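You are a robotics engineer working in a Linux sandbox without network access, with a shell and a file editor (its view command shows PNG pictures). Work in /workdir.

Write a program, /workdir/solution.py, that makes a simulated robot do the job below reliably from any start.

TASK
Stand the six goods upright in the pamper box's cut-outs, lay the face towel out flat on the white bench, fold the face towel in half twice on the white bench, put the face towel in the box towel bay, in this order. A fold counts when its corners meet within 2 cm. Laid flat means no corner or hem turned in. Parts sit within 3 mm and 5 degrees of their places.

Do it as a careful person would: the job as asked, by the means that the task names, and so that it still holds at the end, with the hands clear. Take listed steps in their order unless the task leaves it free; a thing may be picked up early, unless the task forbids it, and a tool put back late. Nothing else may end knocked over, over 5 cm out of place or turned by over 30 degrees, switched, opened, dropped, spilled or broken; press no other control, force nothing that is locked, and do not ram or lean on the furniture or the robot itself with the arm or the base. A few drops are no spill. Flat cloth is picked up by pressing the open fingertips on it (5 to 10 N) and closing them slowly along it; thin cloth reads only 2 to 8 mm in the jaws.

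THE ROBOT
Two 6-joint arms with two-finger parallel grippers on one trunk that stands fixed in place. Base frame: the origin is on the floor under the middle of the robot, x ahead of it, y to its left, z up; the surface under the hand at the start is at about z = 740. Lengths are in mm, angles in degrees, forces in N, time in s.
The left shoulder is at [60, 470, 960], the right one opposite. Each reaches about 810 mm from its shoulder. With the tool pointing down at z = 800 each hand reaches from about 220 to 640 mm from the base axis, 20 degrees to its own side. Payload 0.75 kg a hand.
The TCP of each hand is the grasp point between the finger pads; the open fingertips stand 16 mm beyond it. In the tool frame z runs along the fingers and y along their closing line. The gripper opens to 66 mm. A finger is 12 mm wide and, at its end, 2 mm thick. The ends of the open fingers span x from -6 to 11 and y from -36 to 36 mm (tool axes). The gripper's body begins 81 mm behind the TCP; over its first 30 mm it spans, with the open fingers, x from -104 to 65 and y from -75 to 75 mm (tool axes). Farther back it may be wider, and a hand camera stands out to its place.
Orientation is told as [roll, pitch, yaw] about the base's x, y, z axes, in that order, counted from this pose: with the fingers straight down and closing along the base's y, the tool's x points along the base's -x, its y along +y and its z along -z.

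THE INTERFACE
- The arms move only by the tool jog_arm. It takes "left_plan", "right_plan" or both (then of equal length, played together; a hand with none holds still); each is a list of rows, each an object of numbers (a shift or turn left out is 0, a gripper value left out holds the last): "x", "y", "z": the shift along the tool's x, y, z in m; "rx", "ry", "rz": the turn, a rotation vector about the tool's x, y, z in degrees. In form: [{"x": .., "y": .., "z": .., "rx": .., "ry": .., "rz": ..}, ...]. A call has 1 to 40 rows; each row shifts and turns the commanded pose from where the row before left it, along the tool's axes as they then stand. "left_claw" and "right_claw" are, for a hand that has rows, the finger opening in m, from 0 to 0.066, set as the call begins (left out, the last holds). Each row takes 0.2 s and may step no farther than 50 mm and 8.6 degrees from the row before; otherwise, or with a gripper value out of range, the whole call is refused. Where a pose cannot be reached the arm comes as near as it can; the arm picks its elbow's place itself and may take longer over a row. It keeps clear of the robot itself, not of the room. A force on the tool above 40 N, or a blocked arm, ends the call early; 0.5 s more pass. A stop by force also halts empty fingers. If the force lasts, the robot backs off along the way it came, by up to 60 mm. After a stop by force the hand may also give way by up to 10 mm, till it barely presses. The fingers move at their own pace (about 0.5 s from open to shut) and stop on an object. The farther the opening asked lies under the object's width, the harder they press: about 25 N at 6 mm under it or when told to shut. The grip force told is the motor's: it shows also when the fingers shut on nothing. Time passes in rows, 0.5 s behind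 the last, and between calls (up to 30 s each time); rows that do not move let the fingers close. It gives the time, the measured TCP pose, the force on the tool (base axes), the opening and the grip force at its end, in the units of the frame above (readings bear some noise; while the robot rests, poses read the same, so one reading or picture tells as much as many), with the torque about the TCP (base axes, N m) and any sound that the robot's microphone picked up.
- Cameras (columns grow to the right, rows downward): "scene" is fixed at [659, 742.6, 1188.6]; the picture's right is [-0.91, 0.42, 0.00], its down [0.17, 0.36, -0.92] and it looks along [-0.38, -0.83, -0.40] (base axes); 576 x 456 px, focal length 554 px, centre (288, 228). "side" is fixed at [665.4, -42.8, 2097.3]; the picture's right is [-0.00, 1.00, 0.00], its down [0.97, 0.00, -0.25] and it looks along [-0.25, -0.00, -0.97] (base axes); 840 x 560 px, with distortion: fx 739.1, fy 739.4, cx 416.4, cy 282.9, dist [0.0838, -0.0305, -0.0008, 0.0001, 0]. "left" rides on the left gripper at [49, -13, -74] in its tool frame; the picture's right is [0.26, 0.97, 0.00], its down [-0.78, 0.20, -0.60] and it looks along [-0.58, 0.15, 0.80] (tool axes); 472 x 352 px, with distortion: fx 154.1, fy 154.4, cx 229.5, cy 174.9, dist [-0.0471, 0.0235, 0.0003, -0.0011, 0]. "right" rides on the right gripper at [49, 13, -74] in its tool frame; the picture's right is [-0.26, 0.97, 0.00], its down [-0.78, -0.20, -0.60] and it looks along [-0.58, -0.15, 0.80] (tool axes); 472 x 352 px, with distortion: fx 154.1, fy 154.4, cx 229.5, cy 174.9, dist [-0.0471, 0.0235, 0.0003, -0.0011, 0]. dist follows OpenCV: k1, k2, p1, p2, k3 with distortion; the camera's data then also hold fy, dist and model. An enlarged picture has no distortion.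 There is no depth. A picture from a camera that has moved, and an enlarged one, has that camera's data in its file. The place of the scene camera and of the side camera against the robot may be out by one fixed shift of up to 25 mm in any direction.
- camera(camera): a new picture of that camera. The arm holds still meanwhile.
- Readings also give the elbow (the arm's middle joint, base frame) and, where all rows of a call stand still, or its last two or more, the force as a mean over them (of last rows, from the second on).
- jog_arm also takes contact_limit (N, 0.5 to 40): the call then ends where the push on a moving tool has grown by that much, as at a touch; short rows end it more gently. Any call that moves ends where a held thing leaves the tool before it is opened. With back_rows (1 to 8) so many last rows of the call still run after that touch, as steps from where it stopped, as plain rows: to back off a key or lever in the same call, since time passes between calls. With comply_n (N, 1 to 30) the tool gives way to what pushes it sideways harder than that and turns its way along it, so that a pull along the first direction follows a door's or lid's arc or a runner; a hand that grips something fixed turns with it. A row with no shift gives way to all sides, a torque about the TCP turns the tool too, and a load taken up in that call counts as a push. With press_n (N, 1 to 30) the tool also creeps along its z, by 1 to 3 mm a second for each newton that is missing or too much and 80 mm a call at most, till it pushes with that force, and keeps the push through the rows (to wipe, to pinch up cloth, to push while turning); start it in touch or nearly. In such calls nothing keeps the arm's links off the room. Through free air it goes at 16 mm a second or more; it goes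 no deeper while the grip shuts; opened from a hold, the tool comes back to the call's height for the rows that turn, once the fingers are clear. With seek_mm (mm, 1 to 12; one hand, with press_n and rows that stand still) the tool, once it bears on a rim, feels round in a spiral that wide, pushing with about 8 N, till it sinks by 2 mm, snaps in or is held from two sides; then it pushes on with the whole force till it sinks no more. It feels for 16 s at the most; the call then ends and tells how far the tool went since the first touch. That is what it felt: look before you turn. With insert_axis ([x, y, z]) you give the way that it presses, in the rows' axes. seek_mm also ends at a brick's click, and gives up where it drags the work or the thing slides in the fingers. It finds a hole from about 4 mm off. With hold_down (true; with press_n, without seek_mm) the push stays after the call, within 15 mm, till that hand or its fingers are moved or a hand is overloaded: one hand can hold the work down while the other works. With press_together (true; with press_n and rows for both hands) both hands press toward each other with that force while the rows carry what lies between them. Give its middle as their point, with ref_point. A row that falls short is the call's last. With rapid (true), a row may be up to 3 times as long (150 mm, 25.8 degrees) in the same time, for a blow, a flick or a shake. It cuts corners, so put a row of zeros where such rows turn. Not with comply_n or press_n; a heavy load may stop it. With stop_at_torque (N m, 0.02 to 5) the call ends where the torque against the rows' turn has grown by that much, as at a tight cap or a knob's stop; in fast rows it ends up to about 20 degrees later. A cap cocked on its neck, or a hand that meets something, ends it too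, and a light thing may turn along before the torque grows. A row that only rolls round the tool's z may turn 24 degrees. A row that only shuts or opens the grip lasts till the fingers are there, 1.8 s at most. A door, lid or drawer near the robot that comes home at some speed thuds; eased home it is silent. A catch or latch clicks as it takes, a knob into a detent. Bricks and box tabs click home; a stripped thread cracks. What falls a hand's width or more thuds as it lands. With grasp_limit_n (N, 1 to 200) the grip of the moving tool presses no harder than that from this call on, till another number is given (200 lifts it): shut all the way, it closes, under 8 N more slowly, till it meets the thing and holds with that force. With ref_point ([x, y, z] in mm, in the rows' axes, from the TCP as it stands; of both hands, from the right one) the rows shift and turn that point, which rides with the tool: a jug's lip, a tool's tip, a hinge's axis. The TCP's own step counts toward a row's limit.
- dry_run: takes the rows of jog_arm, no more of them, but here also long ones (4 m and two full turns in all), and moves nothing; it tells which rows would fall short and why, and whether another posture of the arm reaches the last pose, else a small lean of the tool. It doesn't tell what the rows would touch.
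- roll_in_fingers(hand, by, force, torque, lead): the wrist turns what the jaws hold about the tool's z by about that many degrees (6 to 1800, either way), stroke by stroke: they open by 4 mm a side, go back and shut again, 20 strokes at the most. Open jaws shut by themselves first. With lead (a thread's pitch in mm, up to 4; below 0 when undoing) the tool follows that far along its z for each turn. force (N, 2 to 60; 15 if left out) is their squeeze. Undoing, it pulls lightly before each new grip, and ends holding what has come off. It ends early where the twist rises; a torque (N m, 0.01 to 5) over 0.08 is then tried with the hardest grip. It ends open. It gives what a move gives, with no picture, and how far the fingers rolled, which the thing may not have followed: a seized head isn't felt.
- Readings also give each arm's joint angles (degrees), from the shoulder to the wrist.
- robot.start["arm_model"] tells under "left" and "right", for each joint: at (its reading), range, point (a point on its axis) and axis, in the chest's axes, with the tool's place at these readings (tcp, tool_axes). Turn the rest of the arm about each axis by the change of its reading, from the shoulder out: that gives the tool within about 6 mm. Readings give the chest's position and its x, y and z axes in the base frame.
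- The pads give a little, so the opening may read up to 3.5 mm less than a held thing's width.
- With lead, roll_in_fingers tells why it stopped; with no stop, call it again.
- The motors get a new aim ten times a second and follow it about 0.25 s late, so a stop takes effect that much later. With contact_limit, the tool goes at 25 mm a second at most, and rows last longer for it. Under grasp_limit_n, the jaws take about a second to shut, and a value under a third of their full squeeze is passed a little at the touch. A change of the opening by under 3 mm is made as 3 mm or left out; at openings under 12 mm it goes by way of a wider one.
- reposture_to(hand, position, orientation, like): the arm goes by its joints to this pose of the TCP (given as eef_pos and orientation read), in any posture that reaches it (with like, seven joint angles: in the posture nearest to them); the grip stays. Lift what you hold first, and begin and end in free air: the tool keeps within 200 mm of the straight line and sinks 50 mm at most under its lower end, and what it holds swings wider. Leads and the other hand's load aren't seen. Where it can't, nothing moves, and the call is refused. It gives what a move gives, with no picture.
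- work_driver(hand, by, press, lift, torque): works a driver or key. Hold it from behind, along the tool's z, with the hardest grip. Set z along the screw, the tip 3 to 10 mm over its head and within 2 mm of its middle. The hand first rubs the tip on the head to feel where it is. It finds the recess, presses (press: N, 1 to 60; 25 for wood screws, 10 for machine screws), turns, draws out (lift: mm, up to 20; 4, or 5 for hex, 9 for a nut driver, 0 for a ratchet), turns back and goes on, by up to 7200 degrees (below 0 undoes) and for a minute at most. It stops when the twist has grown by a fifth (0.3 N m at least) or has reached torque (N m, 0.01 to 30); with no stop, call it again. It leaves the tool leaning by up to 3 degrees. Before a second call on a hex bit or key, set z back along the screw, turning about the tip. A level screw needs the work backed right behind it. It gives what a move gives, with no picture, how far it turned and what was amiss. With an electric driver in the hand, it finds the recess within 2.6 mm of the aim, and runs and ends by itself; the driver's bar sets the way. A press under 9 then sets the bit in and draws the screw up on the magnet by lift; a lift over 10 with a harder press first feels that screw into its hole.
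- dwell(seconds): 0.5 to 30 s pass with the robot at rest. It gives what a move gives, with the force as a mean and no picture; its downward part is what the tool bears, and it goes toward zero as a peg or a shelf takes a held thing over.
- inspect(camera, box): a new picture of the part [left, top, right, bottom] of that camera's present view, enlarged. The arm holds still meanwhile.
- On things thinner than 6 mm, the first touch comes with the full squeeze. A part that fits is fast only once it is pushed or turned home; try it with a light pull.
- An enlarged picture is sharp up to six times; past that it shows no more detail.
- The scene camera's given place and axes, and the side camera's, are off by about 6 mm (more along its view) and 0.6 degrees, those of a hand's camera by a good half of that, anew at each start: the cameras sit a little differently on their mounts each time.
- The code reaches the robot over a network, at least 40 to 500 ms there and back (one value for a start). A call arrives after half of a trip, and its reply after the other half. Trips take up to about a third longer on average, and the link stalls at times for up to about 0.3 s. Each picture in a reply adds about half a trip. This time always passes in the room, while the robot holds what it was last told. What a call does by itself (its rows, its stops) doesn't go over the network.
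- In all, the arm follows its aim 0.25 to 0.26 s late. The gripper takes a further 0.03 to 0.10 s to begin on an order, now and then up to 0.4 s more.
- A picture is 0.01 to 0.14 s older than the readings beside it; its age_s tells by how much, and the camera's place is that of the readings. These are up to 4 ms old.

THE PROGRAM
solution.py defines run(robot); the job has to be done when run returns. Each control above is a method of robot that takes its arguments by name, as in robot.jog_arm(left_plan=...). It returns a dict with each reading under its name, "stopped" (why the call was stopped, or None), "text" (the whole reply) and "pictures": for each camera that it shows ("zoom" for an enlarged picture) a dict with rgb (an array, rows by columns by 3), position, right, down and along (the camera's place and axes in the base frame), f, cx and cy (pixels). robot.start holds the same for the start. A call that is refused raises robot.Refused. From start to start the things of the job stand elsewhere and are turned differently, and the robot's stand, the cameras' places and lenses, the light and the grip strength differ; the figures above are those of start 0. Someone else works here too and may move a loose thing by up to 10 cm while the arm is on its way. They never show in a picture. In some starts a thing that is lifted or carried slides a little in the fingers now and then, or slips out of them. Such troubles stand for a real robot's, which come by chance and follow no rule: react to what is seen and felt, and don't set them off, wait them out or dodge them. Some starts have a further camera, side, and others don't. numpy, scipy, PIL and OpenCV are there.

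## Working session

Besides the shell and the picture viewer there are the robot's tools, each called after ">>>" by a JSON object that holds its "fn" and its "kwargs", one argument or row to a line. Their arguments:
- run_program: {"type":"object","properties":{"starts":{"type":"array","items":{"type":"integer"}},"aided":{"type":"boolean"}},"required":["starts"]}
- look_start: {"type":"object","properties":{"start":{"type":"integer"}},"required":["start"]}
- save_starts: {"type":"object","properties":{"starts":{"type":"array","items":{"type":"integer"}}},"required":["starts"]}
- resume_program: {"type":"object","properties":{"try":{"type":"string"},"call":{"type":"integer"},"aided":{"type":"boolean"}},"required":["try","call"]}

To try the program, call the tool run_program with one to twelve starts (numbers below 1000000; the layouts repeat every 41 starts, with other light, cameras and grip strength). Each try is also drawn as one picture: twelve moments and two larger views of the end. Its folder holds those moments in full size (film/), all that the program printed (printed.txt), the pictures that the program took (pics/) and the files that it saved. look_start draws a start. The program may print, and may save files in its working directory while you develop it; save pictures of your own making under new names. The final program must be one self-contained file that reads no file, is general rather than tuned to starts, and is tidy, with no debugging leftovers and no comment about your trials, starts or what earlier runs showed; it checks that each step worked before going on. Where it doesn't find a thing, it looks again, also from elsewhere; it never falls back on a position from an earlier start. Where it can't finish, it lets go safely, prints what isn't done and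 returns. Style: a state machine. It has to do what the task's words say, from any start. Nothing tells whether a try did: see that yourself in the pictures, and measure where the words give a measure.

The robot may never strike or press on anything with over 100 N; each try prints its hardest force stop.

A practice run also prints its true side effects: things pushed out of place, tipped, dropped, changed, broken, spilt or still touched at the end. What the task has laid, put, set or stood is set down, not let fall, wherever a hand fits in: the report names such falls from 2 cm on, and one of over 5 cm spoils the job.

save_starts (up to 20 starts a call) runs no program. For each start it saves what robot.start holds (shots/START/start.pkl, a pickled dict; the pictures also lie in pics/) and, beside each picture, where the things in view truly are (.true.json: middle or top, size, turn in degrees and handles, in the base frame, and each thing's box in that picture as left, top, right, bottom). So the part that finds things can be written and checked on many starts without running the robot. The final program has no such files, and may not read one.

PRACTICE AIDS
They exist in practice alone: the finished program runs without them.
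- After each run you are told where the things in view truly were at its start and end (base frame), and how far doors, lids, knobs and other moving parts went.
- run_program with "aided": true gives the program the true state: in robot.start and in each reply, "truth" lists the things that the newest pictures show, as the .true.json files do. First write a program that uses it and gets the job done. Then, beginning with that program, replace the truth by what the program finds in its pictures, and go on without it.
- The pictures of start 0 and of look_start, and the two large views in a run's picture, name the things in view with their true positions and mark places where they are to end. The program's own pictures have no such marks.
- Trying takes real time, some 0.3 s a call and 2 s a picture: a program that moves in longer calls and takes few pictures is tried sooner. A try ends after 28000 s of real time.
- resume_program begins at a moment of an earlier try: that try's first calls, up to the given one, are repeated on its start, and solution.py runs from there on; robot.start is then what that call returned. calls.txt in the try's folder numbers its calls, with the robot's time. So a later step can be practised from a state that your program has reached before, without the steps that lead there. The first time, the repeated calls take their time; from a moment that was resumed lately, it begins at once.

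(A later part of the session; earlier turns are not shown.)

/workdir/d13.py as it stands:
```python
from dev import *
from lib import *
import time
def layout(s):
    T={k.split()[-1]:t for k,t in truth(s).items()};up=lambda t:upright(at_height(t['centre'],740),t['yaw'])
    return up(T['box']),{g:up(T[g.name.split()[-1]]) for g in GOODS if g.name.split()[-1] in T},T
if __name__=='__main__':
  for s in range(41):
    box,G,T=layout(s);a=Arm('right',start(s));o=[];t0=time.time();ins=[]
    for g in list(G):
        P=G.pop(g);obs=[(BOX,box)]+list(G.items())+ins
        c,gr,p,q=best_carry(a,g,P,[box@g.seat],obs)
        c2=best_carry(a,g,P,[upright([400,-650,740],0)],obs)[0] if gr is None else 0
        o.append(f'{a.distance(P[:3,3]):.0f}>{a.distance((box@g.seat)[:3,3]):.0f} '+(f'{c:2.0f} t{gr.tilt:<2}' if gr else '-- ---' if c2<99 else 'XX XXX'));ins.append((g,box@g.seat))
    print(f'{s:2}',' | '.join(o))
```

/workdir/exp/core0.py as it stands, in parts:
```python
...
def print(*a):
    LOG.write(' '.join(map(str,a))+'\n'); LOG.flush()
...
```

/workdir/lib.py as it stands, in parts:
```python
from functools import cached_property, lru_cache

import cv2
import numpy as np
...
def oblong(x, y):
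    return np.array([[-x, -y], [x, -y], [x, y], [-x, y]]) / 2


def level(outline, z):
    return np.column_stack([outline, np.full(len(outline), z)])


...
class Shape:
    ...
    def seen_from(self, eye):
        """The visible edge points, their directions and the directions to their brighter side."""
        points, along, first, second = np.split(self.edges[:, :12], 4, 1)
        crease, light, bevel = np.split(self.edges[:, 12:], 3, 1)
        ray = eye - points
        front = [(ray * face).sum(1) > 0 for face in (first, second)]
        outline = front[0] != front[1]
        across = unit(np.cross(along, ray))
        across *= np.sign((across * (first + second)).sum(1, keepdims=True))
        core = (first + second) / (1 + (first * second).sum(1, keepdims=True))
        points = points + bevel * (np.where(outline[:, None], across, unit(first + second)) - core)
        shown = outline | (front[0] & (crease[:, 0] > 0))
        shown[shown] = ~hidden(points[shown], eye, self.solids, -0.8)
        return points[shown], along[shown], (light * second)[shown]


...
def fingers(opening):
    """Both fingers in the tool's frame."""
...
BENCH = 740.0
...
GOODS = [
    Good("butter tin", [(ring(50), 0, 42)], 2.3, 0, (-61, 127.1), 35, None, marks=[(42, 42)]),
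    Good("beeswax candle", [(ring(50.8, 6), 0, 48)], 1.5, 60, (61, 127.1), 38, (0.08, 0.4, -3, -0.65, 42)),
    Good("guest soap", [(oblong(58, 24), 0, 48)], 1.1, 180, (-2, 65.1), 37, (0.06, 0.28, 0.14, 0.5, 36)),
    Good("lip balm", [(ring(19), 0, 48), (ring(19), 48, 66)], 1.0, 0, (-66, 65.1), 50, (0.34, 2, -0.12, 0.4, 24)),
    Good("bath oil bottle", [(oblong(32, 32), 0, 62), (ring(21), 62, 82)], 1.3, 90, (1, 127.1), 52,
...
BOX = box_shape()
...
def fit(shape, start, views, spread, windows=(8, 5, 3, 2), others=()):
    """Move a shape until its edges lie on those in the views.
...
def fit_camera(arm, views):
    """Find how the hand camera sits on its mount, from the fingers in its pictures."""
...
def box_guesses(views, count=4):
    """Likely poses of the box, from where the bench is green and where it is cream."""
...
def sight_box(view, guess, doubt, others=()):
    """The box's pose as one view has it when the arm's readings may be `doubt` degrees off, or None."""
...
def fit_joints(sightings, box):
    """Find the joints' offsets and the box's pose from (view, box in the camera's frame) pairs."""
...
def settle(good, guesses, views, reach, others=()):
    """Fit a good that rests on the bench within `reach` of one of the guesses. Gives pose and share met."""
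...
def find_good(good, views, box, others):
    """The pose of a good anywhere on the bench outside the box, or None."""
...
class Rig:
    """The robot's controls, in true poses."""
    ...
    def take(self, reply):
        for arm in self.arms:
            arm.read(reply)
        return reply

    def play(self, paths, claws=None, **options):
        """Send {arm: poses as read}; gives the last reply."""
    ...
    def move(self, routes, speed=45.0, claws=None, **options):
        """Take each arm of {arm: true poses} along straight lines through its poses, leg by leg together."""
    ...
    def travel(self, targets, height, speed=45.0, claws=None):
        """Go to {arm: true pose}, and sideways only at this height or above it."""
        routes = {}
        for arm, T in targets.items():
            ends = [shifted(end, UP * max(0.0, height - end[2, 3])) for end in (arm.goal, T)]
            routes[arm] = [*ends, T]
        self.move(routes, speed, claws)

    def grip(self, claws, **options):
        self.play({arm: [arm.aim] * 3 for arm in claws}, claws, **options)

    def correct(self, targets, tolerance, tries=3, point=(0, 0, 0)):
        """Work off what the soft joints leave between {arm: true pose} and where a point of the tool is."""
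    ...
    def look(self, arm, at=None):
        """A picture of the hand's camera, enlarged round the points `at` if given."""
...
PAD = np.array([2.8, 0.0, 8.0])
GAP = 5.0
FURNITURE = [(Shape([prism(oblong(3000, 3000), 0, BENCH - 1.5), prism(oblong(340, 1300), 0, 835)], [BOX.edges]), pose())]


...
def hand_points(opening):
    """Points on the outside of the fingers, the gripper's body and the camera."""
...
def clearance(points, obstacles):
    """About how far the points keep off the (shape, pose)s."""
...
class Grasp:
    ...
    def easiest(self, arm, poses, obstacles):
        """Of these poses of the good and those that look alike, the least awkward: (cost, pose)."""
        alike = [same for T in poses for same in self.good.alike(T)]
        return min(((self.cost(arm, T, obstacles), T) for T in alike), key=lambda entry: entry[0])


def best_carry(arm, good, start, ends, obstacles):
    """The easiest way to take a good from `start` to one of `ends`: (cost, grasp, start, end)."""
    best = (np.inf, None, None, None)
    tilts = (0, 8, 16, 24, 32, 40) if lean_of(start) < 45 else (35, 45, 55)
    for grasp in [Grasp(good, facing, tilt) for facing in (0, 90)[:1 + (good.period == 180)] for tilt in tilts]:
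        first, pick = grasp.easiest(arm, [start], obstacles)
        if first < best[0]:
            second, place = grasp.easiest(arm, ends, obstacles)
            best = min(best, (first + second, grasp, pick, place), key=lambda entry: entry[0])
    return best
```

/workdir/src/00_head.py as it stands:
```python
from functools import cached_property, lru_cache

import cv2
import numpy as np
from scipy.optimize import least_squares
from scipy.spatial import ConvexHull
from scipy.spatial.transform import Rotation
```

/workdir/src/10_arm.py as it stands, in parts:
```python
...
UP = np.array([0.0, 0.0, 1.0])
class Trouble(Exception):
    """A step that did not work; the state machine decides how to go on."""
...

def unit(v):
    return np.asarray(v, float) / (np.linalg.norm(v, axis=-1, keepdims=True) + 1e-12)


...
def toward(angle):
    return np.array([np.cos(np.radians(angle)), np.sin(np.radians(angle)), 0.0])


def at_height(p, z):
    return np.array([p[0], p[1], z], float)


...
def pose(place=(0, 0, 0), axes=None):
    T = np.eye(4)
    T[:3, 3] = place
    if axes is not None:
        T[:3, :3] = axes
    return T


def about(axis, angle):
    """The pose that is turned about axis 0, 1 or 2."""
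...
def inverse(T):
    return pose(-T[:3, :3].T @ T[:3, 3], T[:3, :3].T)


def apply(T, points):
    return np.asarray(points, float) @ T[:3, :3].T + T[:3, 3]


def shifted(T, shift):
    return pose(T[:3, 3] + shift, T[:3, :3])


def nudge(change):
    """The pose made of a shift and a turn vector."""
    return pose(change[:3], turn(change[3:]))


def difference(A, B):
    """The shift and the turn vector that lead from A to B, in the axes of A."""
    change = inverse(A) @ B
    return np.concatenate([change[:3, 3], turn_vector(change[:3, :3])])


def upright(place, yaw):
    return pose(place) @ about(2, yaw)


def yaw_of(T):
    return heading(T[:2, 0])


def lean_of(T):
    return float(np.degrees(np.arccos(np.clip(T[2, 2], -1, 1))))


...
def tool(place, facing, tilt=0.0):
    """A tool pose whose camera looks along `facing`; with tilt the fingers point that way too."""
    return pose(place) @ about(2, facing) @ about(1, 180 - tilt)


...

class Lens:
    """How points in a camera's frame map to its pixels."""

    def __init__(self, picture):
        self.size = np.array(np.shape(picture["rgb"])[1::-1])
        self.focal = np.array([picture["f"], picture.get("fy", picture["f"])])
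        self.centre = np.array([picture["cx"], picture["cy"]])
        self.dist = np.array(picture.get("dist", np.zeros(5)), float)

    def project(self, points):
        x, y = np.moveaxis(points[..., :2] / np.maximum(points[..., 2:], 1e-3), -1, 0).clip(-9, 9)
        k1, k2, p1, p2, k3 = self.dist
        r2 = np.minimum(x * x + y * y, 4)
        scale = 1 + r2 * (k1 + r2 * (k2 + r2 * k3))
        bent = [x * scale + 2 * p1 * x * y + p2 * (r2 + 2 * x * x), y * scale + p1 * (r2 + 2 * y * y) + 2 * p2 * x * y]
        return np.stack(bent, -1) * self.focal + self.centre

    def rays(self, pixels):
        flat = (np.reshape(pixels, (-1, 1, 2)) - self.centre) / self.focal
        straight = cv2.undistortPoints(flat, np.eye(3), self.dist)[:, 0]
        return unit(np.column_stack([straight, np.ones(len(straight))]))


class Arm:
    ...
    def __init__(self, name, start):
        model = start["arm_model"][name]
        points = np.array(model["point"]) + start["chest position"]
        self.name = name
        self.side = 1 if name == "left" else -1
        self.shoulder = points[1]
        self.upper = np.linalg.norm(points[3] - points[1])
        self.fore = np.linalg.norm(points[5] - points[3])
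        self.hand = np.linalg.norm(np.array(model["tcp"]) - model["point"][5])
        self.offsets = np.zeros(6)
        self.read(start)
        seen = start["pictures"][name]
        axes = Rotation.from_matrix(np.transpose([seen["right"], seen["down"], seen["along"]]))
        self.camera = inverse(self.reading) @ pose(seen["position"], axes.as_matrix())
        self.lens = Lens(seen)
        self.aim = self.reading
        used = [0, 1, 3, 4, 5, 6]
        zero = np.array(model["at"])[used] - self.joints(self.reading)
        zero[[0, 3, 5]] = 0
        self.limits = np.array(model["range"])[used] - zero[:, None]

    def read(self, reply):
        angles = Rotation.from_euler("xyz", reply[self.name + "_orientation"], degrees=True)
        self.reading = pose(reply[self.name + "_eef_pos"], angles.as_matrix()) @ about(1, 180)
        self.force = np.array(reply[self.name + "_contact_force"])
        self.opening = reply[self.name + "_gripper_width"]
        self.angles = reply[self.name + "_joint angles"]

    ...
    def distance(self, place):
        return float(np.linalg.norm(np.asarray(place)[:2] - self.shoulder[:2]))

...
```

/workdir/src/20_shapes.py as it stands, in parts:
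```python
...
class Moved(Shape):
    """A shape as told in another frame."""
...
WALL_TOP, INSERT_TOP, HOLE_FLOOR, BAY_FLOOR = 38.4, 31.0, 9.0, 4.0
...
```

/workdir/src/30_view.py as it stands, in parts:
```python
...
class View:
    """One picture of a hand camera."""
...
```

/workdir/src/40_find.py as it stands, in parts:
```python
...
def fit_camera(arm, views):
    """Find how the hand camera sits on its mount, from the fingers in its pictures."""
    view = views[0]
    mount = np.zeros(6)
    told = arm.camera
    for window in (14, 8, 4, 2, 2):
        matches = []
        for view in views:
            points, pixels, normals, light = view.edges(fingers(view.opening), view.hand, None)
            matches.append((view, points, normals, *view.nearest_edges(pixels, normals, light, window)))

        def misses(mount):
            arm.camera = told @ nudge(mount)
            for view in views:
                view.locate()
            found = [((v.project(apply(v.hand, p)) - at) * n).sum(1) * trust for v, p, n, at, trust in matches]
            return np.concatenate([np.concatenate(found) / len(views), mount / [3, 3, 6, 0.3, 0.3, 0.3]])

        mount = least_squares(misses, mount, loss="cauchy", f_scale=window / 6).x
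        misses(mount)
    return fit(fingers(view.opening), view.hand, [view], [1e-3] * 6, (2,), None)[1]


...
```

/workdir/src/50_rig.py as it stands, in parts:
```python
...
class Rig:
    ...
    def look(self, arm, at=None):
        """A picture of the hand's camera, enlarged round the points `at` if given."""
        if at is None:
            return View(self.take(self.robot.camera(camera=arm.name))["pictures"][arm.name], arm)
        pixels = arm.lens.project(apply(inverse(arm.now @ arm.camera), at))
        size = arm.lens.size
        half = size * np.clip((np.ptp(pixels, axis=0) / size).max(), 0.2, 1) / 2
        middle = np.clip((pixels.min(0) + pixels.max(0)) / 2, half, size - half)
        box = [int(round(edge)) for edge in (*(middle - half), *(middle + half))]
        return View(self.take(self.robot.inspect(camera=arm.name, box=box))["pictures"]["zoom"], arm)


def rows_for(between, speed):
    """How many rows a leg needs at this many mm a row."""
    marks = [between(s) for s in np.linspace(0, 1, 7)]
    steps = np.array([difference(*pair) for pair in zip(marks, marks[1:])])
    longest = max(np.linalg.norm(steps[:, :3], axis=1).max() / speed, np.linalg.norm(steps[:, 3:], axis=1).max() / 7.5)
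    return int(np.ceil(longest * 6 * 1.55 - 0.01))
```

```bash
cd /workdir && python3 - <<'E'
s=open('src/60_plan.py').read()
s=s.replace("tilts = (0, 8, 16, 24, 32, 40) if","tilts = (0, 8, 16, 24, 32, 40, 48, 56, 64) if")
s=s.replace('''def best_carry''','''def footprint(box):
    return apply(box, level(oblong(200, 330), 0))


def wall_grasp(arm, start, end, obstacles):
    """The easiest hold on a long wall for sliding the box from start to end: (cost, tool in the box's frame)."""
    best = (np.inf, None)
    for x, facing, tilt in product((-98, 98), (90, -90), (0, 10, 20, 30, 40)):
        hold = tool([x, 8, 32], facing, tilt) @ pose(-PAD)
        hands = [T @ hold for T in (start, end)]
        ease = min(arm.ease(hand) for hand in hands)
        room = min(clearance(apply(hand, hand_points(WALL_OPENING)), obstacles + FURNITURE) for hand in hands)
        if ease > 0 and room > 3:
            pushing = (end[:3, 3] - start[:3, 3]) @ start[:3, 0] * x < 0
            best = min(best, (40 / (ease + 2) + 30 / min(room, 12) + tilt / 10 + 2 * pushing, hold), key=first)
    return best


def slide_is_free(start, end, goods):
    """Whether the box, and a finger beside it, keep off these {good: pose} on the way."""
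    for good, T in goods.items():
        middle = apply(T, UP * good.height / 2)
        reach = good.radius + (good.height / 2 if lean_of(T) > 45 else 0)
        way = np.linspace(apply(inverse(start), middle), apply(inverse(end), middle), 25)
        gaps = np.linalg.norm(np.maximum(abs(way[:, :2]) - [100, 165], 0), axis=1) - reach
        if gaps.min() < min(18, gaps[0] - 1):
            return False
    return True


def best_carry''')
s=s.replace("GAP = 5.0\n","GAP = 5.0\nWALL_OPENING = 20.0\n")
s=s.replace("key=lambda entry: entry[0]","key=first").replace("first, pick =","effort, pick =").replace("if first < best","if effort < best").replace("second, place =","more, place =").replace("first + second","effort + more")
open('src/60_plan.py','w').write(s)
s=open('src/00_head.py').read().replace("lru_cache\n","lru_cache\nfrom itertools import product\n");open('src/00_head.py','w').write(s)
s=open('src/10_arm.py').read().replace("def unit(v):","def first(entry):\n    return entry[0]\n\n\ndef unit(v):");open('src/10_arm.py','w').write(s)
E
cat > src/70_goods.py <<'E'

# ------------------------------------------------------------------ the goods

HIGH = 900.0


class Packing:
    """The states that put the goods into the box. Each gives the next state."""

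    def obstacles(self, but=None):
        goods = {**self.loose, **{good: self.box @ good.seat for good in self.seated}}
        return [(BOX, self.box)] + [(good, T) for good, T in goods.items() if good is not but]

    def rest(self, *arms):
        """Lift the hands away to their own sides."""
        self.rig.travel({arm: tool([300, 430 * arm.side, 1020], 0) for arm in arms or self.rig.arms}, HIGH + 20)

    def view_of(self, arm, spot, height, aside=0.0, tilt=0.0):
        """A pose from which the hand's camera sees a spot of the bench clear of the fingers."""
        bearing = arm.bearing(spot)
        for tilt in np.arange(tilt, 60, 5):
            T = tool(at_height(spot, height), bearing + aside, tilt)
            T = shifted(T, -toward(bearing + aside) * (height - BENCH) * np.tan(np.radians(tilt)))
            if arm.ease(T) > 2:
                break
        return T

    def calibrate(self):
        """Find the cameras on their mounts and the joints' offsets, by looking at the fingers and the box."""
        rig = self.rig
        rig.travel({arm: tool([330, 360 * arm.side, 1030], 0) for arm in rig.arms}, HIGH, claws=dict.fromkeys(rig.arms, 66))
        views = {arm: [rig.look(arm)] for arm in rig.arms}
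        guess = None
        for x, y, facing in ((350, -250, 50), (420, -150, 10), (300, -100, 30), (480, -250, 60)):
            rig.travel({rig.right: tool([x, y, 1030], facing, 15)}, HIGH)
            view = rig.look(rig.right)
            views[rig.right].append(view)
            sighted = (sight_box(view, T, 3.5) for T in box_guesses(views[rig.right]))
            guess = next((upright(at_height(T[:3, 3], BENCH), yaw_of(T)) for T in sighted if T is not None), None)
            if guess is not None:
                break
        if guess is None:
            raise Trouble("the box is not to be seen")
        sightings = []
        for arm in (rig.right, rig.left):
            spot = apply(guess, [0, 45, 0])
            for height, aside, tilt in ((1000, 0, 0), (930, 50, 10), (900, 0, 35), (930, -50, 10), (1060, -20, 30), (960, 25, 20)):
                rig.travel({arm: self.view_of(arm, spot, height, aside * -arm.side, tilt)}, HIGH)
                views[arm].append(rig.look(arm))
            self.rest(arm)
            if fit_camera(arm, views[arm]) < 0.5:
                raise Trouble("the fingers are not to be seen")
            sighted = [(view, sight_box(view, guess, 3.5)) for view in views[arm][-6:]]
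            found = [(view, inverse(view.eye) @ T) for view, T in sighted if T is not None]
            if len(found) < 4:
                raise Trouble("the box was not seen often enough")
            sightings += found
        self.box, misses = fit_joints(sightings, guess)
        log("calib", len(sightings), abs(misses).max(1), rig.left.offsets, rig.right.offsets)
        if np.percentile(abs(misses).max(1), 80) > 8:
            raise Trouble("the views of the box disagree")
        self.home = self.box
        self.front = min(305.0, footprint(self.box)[:, 0].min())
        return self.survey

    def see_box(self, view, others=()):
        """Bring the box's pose up to date from a view; gives it as this view has it, or None."""
        others = [*others, *self.obstacles()[1:]]
        T, share, count = fit(BOX, self.box, [view], (6, 6, 1.5, 0.4, 0.4, 2), (8, 5, 3, 2, 2), others)
        log("box", difference(self.box, T), share, count)
        if share < 0.65 or count < 50:
            sighted = (sight_box(view, guess, 1.5, others) for guess in [self.box, *box_guesses([view])])
            T = next((T for T in sighted if T is not None and lean_of(T) < 3), None)
            if T is None:
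                return None
        self.box = upright(at_height(T[:3, 3], BENCH), yaw_of(T))
        return T

    def survey(self):
        """Find the box and all goods that are not in their cut-outs, looking farther afield if need be."""
        arm, views = self.rig.right, []
        self.loose = {}
        rounds = [[(430, -180, 30, 10), (480, -420, 0, 10), (250, -420, 0, 0), (250, -200, 20, 0)],
                  [(560, -300, 10, 25), (480, -600, -15, 10), (260, -600, -20, 0), (400, 0, 50, 15), (280, -40, 40, 0)]]
        for stops in rounds:
            for x, y, facing, tilt in stops:
                self.rig.travel({arm: tool([x, y, 1010], facing, tilt)}, HIGH, claws={arm: 66})
                views.append(self.rig.look(arm))
            if all(self.see_box(view) is None for view in views[-len(stops):]):
                continue
            for good in GOODS[::-1]:
                if good not in self.seated and good not in self.loose:
                    T = find_good(good, views, self.box, self.obstacles())
                    log("found", good.name, T)
                    if T is not None:
                        self.loose[good] = T
                        self.front = min(self.front, T[0, 3] - good.radius)
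            if len(self.loose) + len(self.seated) == len(GOODS):
                return self.choose
        raise Trouble("not all goods are to be seen")

    def nearer_place(self, goods):
        """Where the box can slide past these {good: pose} so that its empty cut-outs are in easy reach."""
        arm, best = self.rig.right, (np.inf, self.box)
        seats = np.array([good.seat[:3, 3] for good in GOODS if good not in self.seated])
        for x, y in product(range(-180, 21, 20), range(-240, 1, 20)):
            end = shifted(self.box, [x, y, 0])
            holes = apply(end, seats)
            far = np.maximum([arm.distance(hole) - 600 for hole in holes], 0)
            cost = (far ** 2).mean() / 10 + np.hypot(x, y) / 4
            steady = holes[:, 0].min() > self.front + 10 and footprint(end)[:, 0].min() > max(200, self.front - 70)
            if cost < best[0] and (steady or x == y == 0) and slide_is_free(self.box, end, goods):
                if x == y == 0 or wall_grasp(arm, self.box, end, [*goods.items()])[1] is not None:
                    best = (cost, end)
        return best

    def free_spots(self, good):
        """Places on the bench, in easy reach and away from all else, to stand a good on."""
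        spots = [[x, y, BENCH] for x in range(340, 541, 50) for y in range(-540, -200, 40)]
        things = [(shape, T) for shape, T in self.obstacles(good)]
        rooms = [min(clearance(np.array([spot]) + UP * 15, things), 90) - 0.1 * (spot[1] + 540) for spot in spots]
        return [pose(spots[k]) for k in np.argsort(rooms)[::-1][:2]]

    def choose(self):
        """Take the next good, low ones first; before that bring the box within reach."""
        arm = self.rig.right
        waiting = [good for good in GOODS if good in self.loose]
        if not waiting:
            return self.check_goods
        good = waiting[0]
        far = arm.distance(apply(self.box, good.seat[:3, 3]))
        if far > 645:
            end = self.nearer_place(self.loose)[1]
            if arm.distance(apply(end, good.seat[:3, 3])) < far - 25:
                self.box_target = end
                return self.shift_box
        if far > 690:
            without = {good: self.nearer_place({g: T for g, T in self.loose.items() if g is not good})[0] for good in waiting}
            good = min(without, key=without.get)
            far = arm.distance(apply(self.box, good.seat[:3, 3]))
        self.good, self.to_box = good, far <= 690
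        return self.pick

    def plan_carry(self):
        """Plan the way into the cut-out or, where one grasp won't do for that, to a free spot."""
        arm, good = self.rig.right, self.good
        start, obstacles = self.loose[good], self.obstacles(good)
        plan = best_carry(arm, good, start, [self.box @ good.seat], obstacles) if self.to_box else (np.inf,)
        if plan[0] > (40 if good in self.restood else 28):
            self.to_box = False
            plan = best_carry(arm, good, start, self.free_spots(good), obstacles)
        if plan[1] is None:
            raise Trouble(f"there is no way to take the {good.name}")
        log("plan", good.name, self.to_box, plan[0], plan[1].tilt, plan[1].width)
        _, self.grasp, self.loose[good], self.target = plan

    def shift_box(self):
        self.slide_box(self.box_target)
        return self.choose
E
cat > src/90_job.py <<'E'

# ------------------------------------------------------------------ the job


class Job(Packing):
    def __init__(self, robot):
        self.rig = Rig(robot)
        self.box = self.home = None
        self.loose, self.seated, self.restood = {}, [], set()
E
cat > exp/log.py <<'E'
import time as _t
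_LOG=[]
def _fmt(a):
    if isinstance(a,np.ndarray) and a.shape==(4,4): return f'[{a[0,3]:.1f} {a[1,3]:.1f} {a[2,3]:.1f} yaw {yaw_of(a):.1f} lean {lean_of(a):.1f}]'
    if isinstance(a,(np.ndarray,list,tuple)):
        try: return str(np.round(np.array(a,float),2).tolist()).replace(',','')
        except Exception: return str(a)
    return f'{a:.2f}' if isinstance(a,(float,np.floating)) else str(a)
_CLK=[0,0]
def log(*a):
    if _CLK[0]>=0:
        with open('log.txt','a') as f: f.write(f'{_CLK[0]:3} {_CLK[1]:5.0f} '+' '.join(_fmt(x) for x in a)+'\n')
E
cat > build.sh <<'E'
#!/bin/sh
# build.sh final -> tidy solution.py ; build.sh [extra.py ...] -> solution.py with logging
cd /workdir
python3 - "$@" <<'P'
import glob,sys,re
parts=[open(f).read().strip('\n') for f in sorted(glob.glob('src/*.py'))]
s=parts[0]+'\n\n'+'\n\n\n'.join(parts[1:])+'\n'
lg=open('exp/log.py').read()
open('lib.py','w').write(s+lg+'\n_CLK[0]=-1\n')
if sys.argv[1:]==['final']: s=re.sub(r'(?m)^\s*log\(.*\n','',s) if False else ''.join(l for l in s.splitlines(True) if not l.lstrip().startswith('log('))
else:
    s+='\n\n'+lg+open('exp/hook.py').read()
    for f in sys.argv[1:]: s+='\n\n'+open(f).read()
open('solution.py','w').write(s)
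compile(s,'solution.py','exec')
P
E
cat > exp/hook.py <<'E'
TRUTH={}
_take=Rig.take
def _take2(self,reply):
    _CLK[0]+=1;_CLK[1]=reply['clock']
    for t in reply.get('truth') or []: TRUTH[t['name'].split()[-1]]=t
    if reply['stopped']: log('STOPPED',reply['stopped'])
    return _take(self,reply)
Rig.take=_take2
E
./build.sh; cat > d14.py <<'E'
from d13 import *
import lib
class R: pass
for s in range(41):
    box,G,T=layout(s);r=R();r.start=start(s);J=Job(r);J.box=box;J.loose=G;a=J.rig.right
    J.front=min([305,footprint(box)[:,0].min()]+[P[0,3]-g.radius for g,P in G.items()]);J.check_goods='done';J.pick='pick';o=[]
    for it in range(16):
        n=J.choose()
        if n=='done': break
        if n=='pick':
            try: J.plan_carry()
            except Trouble as e: o.append(str(e));break
            g=J.good
            if J.to_box: J.seated.append(g);del J.loose[g];o.append(f'{g.name.split()[-1][:3]}{a.distance(J.target[:3,3]):.0f}/{J.grasp.tilt}')
            else: J.loose[g]=J.target;J.restood.add(g);o.append('STAGE-'+g.name.split()[-1])
        else: o.append('BOX%s'%(J.box_target-J.box)[:2,3].round());J.box=J.box_target
    print(s,*o)
E
time python3 d14.py
```

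```text
0 BOX[-80.   0.] tin657/32 can555/8 soa575/8 bal632/24 bot605/16 tub517/0
1 tin488/0 can590/8 soa573/0 bal524/8 bot539/8 tub626/24
2 tin469/0 can523/8 soa548/0 bal526/8 bot493/8 tub578/8
3 can652/24 BOX[  0. -60.] soa608/8 bot650/32 BOX[   0. -120.] tin608/16 bal564/8 tub484/8
4 BOX[-20. -60.] tin627/16 can572/8 soa544/0 bal578/8 bot597/16 tub513/8
5 BOX[-60.   0.] STAGE-tin BOX[   0. -100.] tin640/24 can569/8 soa554/0 bal597/8 bot602/32 tub514/0
6 BOX[-60. -20.] tin657/24 can574/16 soa571/0 bal620/16 bot613/16 tub524/8
7 BOX[-140.  -60.] tin670/32 can584/8 soa585/8 bal635/24 bot625/24 tub536/8
8 BOX[-80. -20.] tin637/24 can572/8 soa553/32 bal592/8 bot602/16 tub516/0
9 BOX[-140.  -20.] tin665/32 can616/24 soa582/8 bal614/16 bot637/24 tub556/8
10 tin531/0 can644/32 soa611/8 bal555/0 bot588/16 BOX[-40. -60.] tub599/16
11 BOX[-60.   0.] tin674/40 can561/0 soa598/8 bal659/32 bot616/16 tub534/0
12 tin543/8 BOX[-60. -40.] can585/8 soa553/0 bal497/8 bot529/8 tub613/16
13 tin594/8 BOX[-140.    0.] can645/24 soa603/8 bal544/8 bot587/8 tub666/32
14 BOX[-80.   0.] STAGE-tin BOX[  0. -60.] tin657/24 can575/16 soa572/0 bal620/16 bot614/16 tub525/8
15 tin451/0 can543/0 soa537/0 bal495/0 bot496/16 tub585/24
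16 STAGE-tin BOX[  0. -60.] tin650/24 can587/8 soa566/8 bal604/8 bot616/24 tub531/32
17 tin599/8 can529/0 soa514/0 bal557/8 bot561/24 tub474/0
18 BOX[-60.   0.] bot666/40 BOX[-40. -40.] tin666/24 can556/0 soa587/8 bal648/24 tub525/24
19 tin615/16 can531/8 soa530/0 bal580/32 bot571/8 tub482/0
20 BOX[-120.    0.] tin655/24 can570/8 soa569/8 bal619/16 bot610/24 tub521/8
21 tin502/0 can588/8 soa588/8 bal549/8 bot544/8 tub633/24
22 tin515/0 can625/24 soa597/8 bal544/8 bot570/8 BOX[-40. -40.] tub599/16
23 BOX[-60. -60.] tin662/24 can621/16 soa582/8 bal609/16 bot639/24 tub560/8
24 BOX[ -20. -100.] tin620/16 can539/8 soa534/0 bal583/24 bot577/8 tub488/8
25 tin506/0 can606/24 soa591/8 bal543/8 bot555/8 tub643/24
26 BOX[-20. -60.] tin663/32 can595/16 soa578/8 bal619/24 bot626/24 tub539/8
27 BOX[-100.  -80.] tin613/8 can539/0 soa527/8 bal572/48 bot573/8 tub485/8
28 BOX[  0. -40.] tin626/40 can571/0 soa543/0 bal578/8 bot596/40 tub512/0
29 BOX[-120.  -60.] bot673/48 STAGE-tin BOX[  0. -60.] tin672/40 can593/8 soa586/8 bal633/16 tub541/8
30 BOX[-20. -80.] tin639/24 can588/8 soa556/0 bal589/16 bot610/16 tub528/0
31 BOX[-140.  -20.] tin644/24 can544/8 soa562/8 bal618/16 bot592/16 tub504/8
32 BOX[-20. -20.] soa607/16 BOX[  0. -40.] tin661/32 can575/8 bal626/16 bot616/24 tub527/8
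33 tin309/32 can405/0 soa395/0 bal353/0 bot356/0 tub445/0
34 BOX[-100.  -80.] tin633/24 can548/8 soa548/0 bal597/16 bot588/16 tub499/0
35 tin524/0 can635/24 soa605/16 bal549/8 bot580/8 BOX[-60. -40.] tub594/16
36 tin440/0 can509/8 soa523/0 bal493/8 bot472/8 tub560/8
37 BOX[-60. -60.] tin612/8 can537/8 soa526/0 bal572/8 bot572/24 tub484/0
38 tin462/0 can536/8 soa546/0 bal513/8 bot497/8 tub586/8
39 tin487/0 can585/8 soa572/8 bal526/8 bot535/8 tub624/24
40 STAGE-tin BOX[-180.    0.] tin616/16 can529/8 soa531/0 bal582/8 bot570/8 tub481/24
real	0m22.660s
user	0m22.516s
sys	0m0.102s
```

```bash
cd /workdir && python3 - <<'E'
s=open('src/70_goods.py').read()
a=s.index('    def shift_box(self):')
s=s[:a]+'''    def shift_box(self):
        self.slide_box(self.box_target)
        return self.choose

    def slide_box(self, end):
        """Hold the box by a long wall and slide it to about this pose."""
        rig, arm = self.rig, self.rig.right
        goods = self.obstacles()[1:]
        for _ in range(3):
            before = self.box
            hold = wall_grasp(arm, before, end, goods)[1]
            if hold is None:
                raise Trouble("there is no way to hold the box")
            rig.travel({arm: shifted(before @ hold, UP * 75)}, HIGH, claws={arm: 40})
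            seen = self.see_box(rig.look(arm))
            if seen is None:
                raise Trouble("the box is not where it was")
            if np.linalg.norm(seen[:3, 3] - before[:3, 3]) < 10:
                break
        hand = seen @ hold
        rig.move({arm: [shifted(hand, UP * 22)]}, 25, {arm: WALL_OPENING})
        rig.correct({arm: shifted(hand, UP * 22)}, 2.5)
        rig.move({arm: [hand]}, 12)
        rig.grip({arm: 0})
        log("wall", difference(hand, arm.now), arm.opening)
        if not 1.5 < arm.opening < 8:
            raise Trouble("the fingers missed the box's wall")
        held = inverse(arm.now) @ seen
        rig.move({arm: [shifted(end @ inverse(held), UP * 5)]}, 20)
        self.box = arm.now @ held
        log("slid", end, self.box)
        rig.grip({arm: WALL_OPENING})
        rig.move({arm: [shifted(arm.now, UP * 90)]}, 30)
        self.box = upright(at_height(self.box[:3, 3], BENCH), yaw_of(self.box))
        if self.see_box(rig.look(arm)) is None:
            raise Trouble("the box was lost while it slid")
        log("slid to", self.box)

    def around(self, good, T, margin):
        """Corners of the space that a good takes at pose T, with a margin."""
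        side = 2 * (good.radius + margin)
        return apply(T, np.vstack([level(oblong(side, side), z) for z in (-margin, good.height + margin)]))

    def headroom(self, a, b, but=None):
        """The top of what stands near the way from a to b."""
        way = np.linspace(a[:2], b[:2], 30)
        tops = [apply(T, UP * good.height)[2] for good, T in self.obstacles(but)[1:]
                if np.linalg.norm(way - T[:2, 3], axis=1).min() < 95]
        return max([BENCH + WALL_TOP + 2, *tops])

    def pick(self):
        """Look at the good from close by, take it and lift it."""
        rig, arm, good = self.rig, self.rig.right, self.good
        for _ in range(3):
            self.plan_carry()
            start = self.loose[good]
            hand = start @ self.grasp.pose
            top = self.headroom(start[:3, 3], start[:3, 3])
            rig.travel({arm: shifted(hand, UP * (top + 42 - hand[2, 3]))}, HIGH, claws={arm: 66})
            view = rig.look(arm, self.around(good, start, 14))
            guesses = [upright(start[:3, 3], yaw) @ pose(axes=start[:3, :3]) for yaw in (0, -8, 8)]
            seen, share = settle(good, guesses, [view], 10, self.obstacles(good))
            log("close", good.name, difference(start, seen), share)
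            if share < 0.5:
                seen = find_good(good, [rig.look(arm)], self.box, self.obstacles(good))
                if seen is None:
                    raise Trouble(f"the {good.name} is not where it was")
            self.loose[good] = seen
            if share >= 0.5 and self.grasp.cost(arm, seen, self.obstacles(good)) < np.inf:
                break
        else:
            raise Trouble(f"the {good.name} could not be made out")
        hand = seen @ self.grasp.pose
        above = shifted(hand, UP * (good.height - good.grip + 16))
        rig.move({arm: [above]}, 20, {arm: self.grasp.opening})
        rig.correct({arm: above}, 2, point=PAD)
        rig.move({arm: [shifted(arm.goal, hand[:3, 3] - above[:3, 3])]}, 10)
        rig.correct({arm: hand}, 2, 2, PAD)
        log("at grasp", difference(hand, arm.now))
        rig.grip({arm: 0})
        log("gripped", arm.opening, self.grasp.width)
        if not -5 < arm.opening - self.grasp.width < 2:
            raise Trouble(f"the fingers missed the {good.name}")
        slip = difference(arm.now, hand)
        self.held = pose(slip[:3] * [1, 0, 1]) @ inverse(self.grasp.pose)
        del self.loose[good]
        return self.insert if self.to_box else self.set_down

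    def carry(self, T):
        """Carry the held good, low over what is in the way, to pose T."""
        arm = self.rig.right
        foot = self.headroom((arm.now @ self.held)[:3, 3], T[:3, 3]) + 22
        hand = T @ inverse(self.held)
        self.rig.travel({arm: hand}, foot + hand[2, 3] - T[2, 3], 30)

    def see_held(self):
        """Bring up to date how the good sits in the fingers."""
        arm, good = self.rig.right, self.good
        if arm.opening < self.grasp.width - 8:
            raise Trouble(f"the {good.name} slipped out of the fingers")
        view = self.rig.look(arm, self.around(good, arm.now @ self.held, 8))
        middle = pose(UP * good.grip)
        shape, spread = Moved(good, inverse(middle)), (2, 2, 2, 2, 2, 2 * bool(good.period))
        found = fit(shape, view.hand @ self.held @ middle, [view], spread, (8, 5, 3, 2, 2))
        log("held", good.name, difference(view.hand @ self.held @ middle, found[0]), found[1], found[2])
        self.held = inverse(view.hand) @ found[0] @ inverse(middle)

    def insert(self):
        rig, arm, good = self.rig, self.rig.right, self.good
        depth = INSERT_TOP - HOLE_FLOOR
        seat = inverse(self.box) @ self.target
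        self.carry(shifted(self.target, UP * (depth + 25)))
        for height in (14, 4):
            self.see_held()
            box = self.see_box(rig.look(arm), [(good, arm.now @ self.held)])
            if box is None:
                raise Trouble("the box is not where it was")
            mouth = box @ seat @ pose(UP * depth)
            hand = mouth @ pose(UP * height) @ inverse(self.held)
            if height == 14:
                rig.move({arm: [hand]}, 8)
            else:
                rig.move({arm: [shifted(arm.goal, -UP * 8)]}, 8)
            log("foot", difference(mouth, arm.now @ self.held))
            for _ in range(4):
                rig.correct({arm: hand}, 0.5, 1, self.held[:3, 3])
                log("  foot", difference(mouth, arm.now @ self.held))
        rig.move({arm: [shifted(arm.goal, -UP * 12)]}, 4)
        off = difference(mouth, arm.now @ self.held)
        log("down", off, arm.force)
        if off[2] > -2.5:
            axis = -arm.reading[2, :3]
            reply = rig.play({arm: [arm.aim] * 4}, press_n=8, seek_mm=4, insert_axis=axis.tolist())
            log("seek", difference(mouth, arm.now @ self.held), reply["text"][:600])
            rig.look(arm, self.around(good, arm.now @ self.held, 8))
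            arm.aim = arm.reading
        else:
            rig.move({arm: [shifted(arm.goal, -UP * (off[2] + depth + 5))]}, 5)
        log("bottom", difference(mouth, arm.now @ self.held), arm.force)
        rig.grip({arm: self.grasp.opening})
        log("open", difference(mouth, arm.now @ self.held))
        rig.move({arm: [shifted(arm.goal, UP * 80)]}, 20)
        self.resync(arm)
        self.seated.append(good)
        view = rig.look(arm)
        box = self.see_box(view)
        T, share, count = fit(good, box @ seat, [view], (1, 1, 5, 1, 1, 1), others=self.obstacles(good))
        log("seated", difference(box @ seat, T), share, count)
        return self.choose

    def resync(self, arm):
        before = arm.reading
        angles = Rotation.from_matrix((before @ about(1, -180))[:3, :3]).as_euler("xyz", degrees=True)
        self.rig.take(self.rig.robot.reposture_to(hand=arm.name, position=before[:3, 3].tolist(), orientation=angles.tolist()))
        log("resync", difference(before, arm.aim), difference(before, arm.reading))
        arm.aim = before

    def set_down(self):
        """Stand the held good on the bench."""
        rig, arm, good = self.rig, self.rig.right, self.good
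        self.carry(shifted(self.target, UP * 25))
        self.see_held()
        hand = self.target @ inverse(self.held)
        rig.move({arm: [shifted(hand, UP * 8)]}, 8)
        rig.correct({arm: shifted(hand, UP * 6)}, 2, 2)
        rig.move({arm: [shifted(arm.goal, -UP * 12)]}, 4)
        self.loose[good] = upright(at_height((arm.now @ self.held)[:3, 3], BENCH), yaw_of(self.target))
        self.restood.add(good)
        rig.grip({arm: self.grasp.opening})
        rig.move({arm: [shifted(arm.goal, UP * 90)]}, 20)
        return self.choose

    def check_goods(self):
        self.rest(self.rig.right)
        return None
'''
open('src/70_goods.py','w').write(s)
E
cat > exp/g1.py <<'E'
def run(robot):
    job=Job(robot);state=job.calibrate
    try:
        while state:
            log('==',state.__name__);state=state()
    except Trouble as e: log('TROUBLE',e);print('trouble',e)
E
./build.sh exp/g1.py
```

```text
(no output)
```

>>> {"fn": "run_program", "kwargs": {
  "starts": [2,4,5,15]
}}

```text
start 2: the program crashed; ended at 3 s after 2 calls; force stops 0; side effects: none; picture: runs/011_start2/film.png
truly, at the start (base frame, mm): pamper box middle [475.0, -24.0, 760.0], turned 116.0 degrees; lip balm middle [463.0, -349.0, 773.0], turned -134.0 degrees; guest soap middle [290.0, -363.0, 764.0], turned 94.0 degrees; salts tube middle [488.0, -232.0, 784.0], turned 48.0 degrees; butter tin middle [449.0, -434.0, 761.0], turned -147.0 degrees; bath oil bottle middle [627.0, -454.0, 781.0], turned 71.0 degrees; beeswax candle middle [568.0, -301.0, 764.0], turned -146.0 degrees; face towel middle [445.0, 340.0, 761.0], its own corners [[513.0, 342.0, 775.0], [452.0, 292.0, 743.0], [508.0, 276.0, 743.0], [383.0, 466.0, 743.0]], 25% lying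 open; white bench top [590.0, 60.0, 740.0], turned -90.0 degrees; box towel bay top [533.0, 4.0, 744.0], turned 116.0 degrees
truly, at the end (base frame, mm): pamper box middle [475.0, -24.0, 760.0], turned 116.0 degrees; lip balm middle [463.0, -349.0, 773.0], turned -134.0 degrees; guest soap middle [290.0, -363.0, 764.0], turned 94.0 degrees; salts tube middle [488.0, -232.0, 784.0], turned 48.0 degrees; butter tin middle [449.0, -434.0, 761.0], turned -147.0 degrees; bath oil bottle middle [627.0, -454.0, 781.0], turned 71.0 degrees; beeswax candle middle [568.0, -301.0, 764.0], turned -146.0 degrees; face towel middle [445.0, 340.0, 761.0], its own corners [[513.0, 342.0, 775.0], [452.0, 292.0, 743.0], [508.0, 276.0, 743.0], [383.0, 466.0, 743.0]], 25% lying open; white bench top [590.0, 60.0, 740.0], turned -90.0 degrees; box towel bay top [533.0, 4.0, 744.0], turned 116.0 degrees
Traceback (most recent call last):
  File "solution.py", line 1288, in run
    log('==',state.__name__);state=state()
                                   ~~~~~^^
  File "solution.py", line 950, in calibrate
    views = {arm: [rig.look(arm)] for arm in rig.arms}
                   ~~~~~~~~^^^^^
  File "solution.py", line 804, in look
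    return View(self.take(self.robot.camera(camera=arm.name))["pictures"][arm.name], arm)
                ~~~~~~~~~^^^^^^^^^^^^^^^^^^^^^^^^^^^^^^^^^^^^
  File "solution.py", line 1277, in _take2
    _CLK[0]+=1;_CLK[1]=reply['clock']
                       ~~~~~^^^^^^^^^
KeyError: 'clock'

start 4: the program crashed; ended at 3 s after 2 calls; force stops 0; side effects: none; picture: runs/011_start4/film.png
truly, at the start (base frame, mm): pamper box middle [449.0, -92.0, 760.0], turned -83.0 degrees; lip balm middle [232.0, -186.0, 773.0], turned 138.0 degrees; guest soap middle [407.0, -486.0, 764.0], turned -143.0 degrees; salts tube middle [445.0, -289.0, 784.0], turned 47.0 degrees; butter tin middle [658.0, -370.0, 761.0], turned 170.0 degrees; bath oil bottle middle [322.0, -346.0, 781.0], turned 32.0 degrees; beeswax candle middle [435.0, -405.0, 764.0], turned -100.0 degrees; face towel middle [442.0, 225.0, 764.0], its own corners [[518.0, 259.0, 751.0], [459.0, 185.0, 743.0], [515.0, 202.0, 743.0], [343.0, 317.0, 743.0]], 23% lying open; white bench top [540.0, -40.0, 740.0], turned -90.0 degrees; box towel bay top [385.0, -100.0, 744.0], turned -83.0 degrees
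truly, at the end (base frame, mm): pamper box middle [449.0, -92.0, 760.0], turned -83.0 degrees; lip balm middle [232.0, -186.0, 773.0], turned 138.0 degrees; guest soap middle [407.0, -486.0, 764.0], turned -143.0 degrees; salts tube middle [445.0, -289.0, 784.0], turned 47.0 degrees; butter tin middle [658.0, -370.0, 761.0], turned 170.0 degrees; bath oil bottle middle [322.0, -346.0, 781.0], turned 32.0 degrees; beeswax candle middle [435.0, -405.0, 764.0], turned -100.0 degrees; face towel middle [442.0, 225.0, 764.0], its own corners [[518.0, 259.0, 751.0], [459.0, 185.0, 743.0], [515.0, 202.0, 743.0], [343.0, 317.0, 743.0]], 23% lying open; white bench top [540.0, -40.0, 740.0], turned -90.0 degrees; box towel bay top [385.0, -100.0, 744.0], turned -83.0 degrees
Traceback (most recent call last):
  File "solution.py", line 1288, in run
    log('==',state.__name__);state=state()
                                   ~~~~~^^
  File "solution.py", line 950, in calibrate
    views = {arm: [rig.look(arm)] for arm in rig.arms}
                   ~~~~~~~~^^^^^
  File "solution.py", line 804, in look
    return View(self.take(self.robot.camera(camera=arm.name))["pictures"][arm.name], arm)
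                ~~~~~~~~~^^^^^^^^^^^^^^^^^^^^^^^^^^^^^^^^^^^^
  File "solution.py", line 1277, in _take2
    _CLK[0]+=1;_CLK[1]=reply['clock']
                       ~~~~~^^^^^^^^^
KeyError: 'clock'

start 5: the program crashed; ended at 3 s after 2 calls; force stops 0; side effects: none; picture: runs/011_start5/film.png
truly, at the start (base frame, mm): pamper box middle [464.0, -1.0, 760.0], turned -87.0 degrees; lip balm middle [507.0, -383.0, 773.0], turned 5.0 degrees; guest soap middle [393.0, -423.0, 764.0], turned -166.0 degrees; salts tube middle [324.0, -238.0, 784.0], turned -110.0 degrees; butter tin middle [355.0, -163.0, 761.0], turned -119.0 degrees; bath oil bottle middle [658.0, -205.0, 781.0], turned -142.0 degrees; beeswax candle middle [376.0, -356.0, 764.0], turned -78.0 degrees; face towel middle [394.0, 273.0, 763.0], its own corners [[468.0, 318.0, 752.0], [416.0, 238.0, 743.0], [464.0, 256.0, 743.0], [292.0, 358.0, 743.0]], 22% lying open; white bench top [590.0, 60.0, 740.0], turned -90.0 degrees; box towel bay top [400.0, -4.0, 744.0], turned -87.0 degrees
truly, at the end (base frame, mm): pamper box middle [464.0, -1.0, 760.0], turned -87.0 degrees; lip balm middle [507.0, -383.0, 773.0], turned 5.0 degrees; guest soap middle [393.0, -423.0, 764.0], turned -166.0 degrees; salts tube middle [324.0, -238.0, 784.0], turned -110.0 degrees; butter tin middle [355.0, -163.0, 761.0], turned -119.0 degrees; bath oil bottle middle [658.0, -205.0, 781.0], turned -142.0 degrees; beeswax candle middle [376.0, -356.0, 764.0], turned -78.0 degrees; face towel middle [394.0, 273.0, 763.0], its own corners [[468.0, 318.0, 752.0], [416.0, 238.0, 743.0], [464.0, 256.0, 743.0], [292.0, 358.0, 743.0]], 22% lying open; white bench top [590.0, 60.0, 740.0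], turned -90.0 degrees; box towel bay top [400.0, -4.0, 744.0], turned -87.0 degrees
Traceback (most recent call last):
  File "solution.py", line 1288, in run
    log('==',state.__name__);state=state()
                                   ~~~~~^^
  File "solution.py", line 950, in calibrate
    views = {arm: [rig.look(arm)] for arm in rig.arms}
                   ~~~~~~~~^^^^^
  File "solution.py", line 804, in look
    return View(self.take(self.robot.camera(camera=arm.name))["pictures"][arm.name], arm)
                ~~~~~~~~~^^^^^^^^^^^^^^^^^^^^^^^^^^^^^^^^^^^^
  File "solution.py", line 1277, in _take2
    _CLK[0]+=1;_CLK[1]=reply['clock']
                       ~~~~~^^^^^^^^^
KeyError: 'clock'

start 15: the program crashed; ended at 4 s after 2 calls; force stops 0; side effects: none; picture: runs/011_start15/film.png
truly, at the start (base frame, mm): pamper box middle [485.0, -65.0, 760.0], turned 94.0 degrees; lip balm middle [402.0, -435.0, 773.0], turned 76.0 degrees; guest soap middle [393.0, -227.0, 764.0], turned -174.0 degrees; salts tube middle [669.0, -268.0, 784.0], turned 95.0 degrees; butter tin middle [375.0, -364.0, 761.0], turned 154.0 degrees; bath oil bottle middle [612.0, -216.0, 781.0], turned -138.0 degrees; beeswax candle middle [318.0, -467.0, 764.0], turned -52.0 degrees; face towel middle [411.0, 222.0, 761.0], its own corners [[479.0, 239.0, 766.0], [436.0, 166.0, 743.0], [495.0, 201.0, 743.0], [310.0, 324.0, 743.0]], 26% lying open; white bench top [540.0, 10.0, 740.0], turned -90.0 degrees; box towel bay top [550.0, -60.0, 744.0], turned 94.0 degrees
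truly, at the end (base frame, mm): pamper box middle [485.0, -65.0, 760.0], turned 94.0 degrees; lip balm middle [402.0, -435.0, 773.0], turned 76.0 degrees; guest soap middle [393.0, -227.0, 764.0], turned -174.0 degrees; salts tube middle [669.0, -268.0, 784.0], turned 95.0 degrees; butter tin middle [375.0, -364.0, 761.0], turned 154.0 degrees; bath oil bottle middle [612.0, -216.0, 781.0], turned -138.0 degrees; beeswax candle middle [318.0, -467.0, 764.0], turned -52.0 degrees; face towel middle [411.0, 222.0, 761.0], its own corners [[479.0, 239.0, 766.0], [436.0, 166.0, 743.0], [495.0, 201.0, 743.0], [310.0, 324.0, 743.0]], 26% lying open; white bench top [540.0, 10.0, 740.0], turned -90.0 degrees; box towel bay top [550.0, -60.0, 744.0], turned 94.0 degrees
Traceback (most recent call last):
  File "solution.py", line 1288, in run
    log('==',state.__name__);state=state()
                                   ~~~~~^^
  File "solution.py", line 950, in calibrate
    views = {arm: [rig.look(arm)] for arm in rig.arms}
                   ~~~~~~~~^^^^^
  File "solution.py", line 804, in look
    return View(self.take(self.robot.camera(camera=arm.name))["pictures"][arm.name], arm)
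                ~~~~~~~~~^^^^^^^^^^^^^^^^^^^^^^^^^^^^^^^^^^^^
  File "solution.py", line 1277, in _take2
    _CLK[0]+=1;_CLK[1]=reply['clock']
                       ~~~~~^^^^^^^^^
KeyError: 'clock'
```

```bash
cd /workdir && python3 - <<'E'
s=open('src/10_arm.py').read()
s=s.replace('''        seen = start["pictures"][name]
        axes = Rotation.from_matrix(np.transpose([seen["right"], seen["down"], seen["along"]]))
        self.camera = inverse(self.reading) @ pose(seen["position"], axes.as_matrix())
        self.lens = Lens(seen)
''','''        self.camera = self.camera_as_told = inverse(self.reading) @ told_pose(start["pictures"][name])
        self.lens = Lens(start["pictures"][name])
''').replace('''class Lens:''','''def told_pose(picture):
    axes = Rotation.from_matrix(np.transpose([picture["right"], picture["down"], picture["along"]]))
    return pose(picture["position"], axes.as_matrix())


class Lens:''')
open('src/10_arm.py','w').write(s)
s=open('src/50_rig.py').read()
a=s.index('        if at is None:');b=s.index('def rows_for')
s=s[:a]+'''        if at is None:
            picture = self.robot.camera(camera=arm.name)["pictures"][arm.name]
        else:
            pixels = arm.lens.project(apply(inverse(arm.now @ arm.camera), at))
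            size = arm.lens.size
            half = size * np.clip((np.ptp(pixels, axis=0) / size).max(), 0.2, 1) / 2
            middle = np.clip((pixels.min(0) + pixels.max(0)) / 2, half, size - half)
            box = [int(round(edge)) for edge in (*(middle - half), *(middle + half))]
            picture = self.robot.inspect(camera=arm.name, box=box)["pictures"]["zoom"]
        arm.reading = told_pose(picture) @ inverse(arm.camera_as_told)
        return View(picture, arm)


'''+s[b:]
open('src/50_rig.py','w').write(s)
s=open('src/40_find.py').read().replace("    view = views[0]\n    mount = np.zeros(6)\n    told = arm.camera\n","    mount = difference(arm.camera_as_told, arm.camera)\n").replace("told @ nudge(mount)","arm.camera_as_told @ nudge(mount)").replace("    return fit(fingers(view.opening), view.hand, [view], [1e-3] * 6, (2,), None)[1]","    return np.median([fit(fingers(v.opening), v.hand, [v], [1e-3] * 6, (2,), None)[1] for v in views])")
open('src/40_find.py','w').write(s)
E
cat > exp/hook.py <<'E'
TRUTH={}
class Spy:
    def __init__(s,r): s.r=r;s.start=r.start;s.Refused=r.Refused;s.eat(r.start);_CLK[0]=0
    def eat(s,reply):
        _CLK[0]+=1;_CLK[1]=reply.get('clock',_CLK[1])
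        for t in reply.get('truth') or []: TRUTH[t['name'].split()[-1]]=t
        if reply.get('stopped'): log('STOPPED',reply['stopped'])
        return reply
    def __getattr__(s,n): return lambda **k: s.eat(getattr(s.r,n)(**k))
_init=Rig.__init__
Rig.__init__=lambda self,robot:_init(self,Spy(robot))
E
./build.sh exp/g1.py
```

```text
(no output)
```

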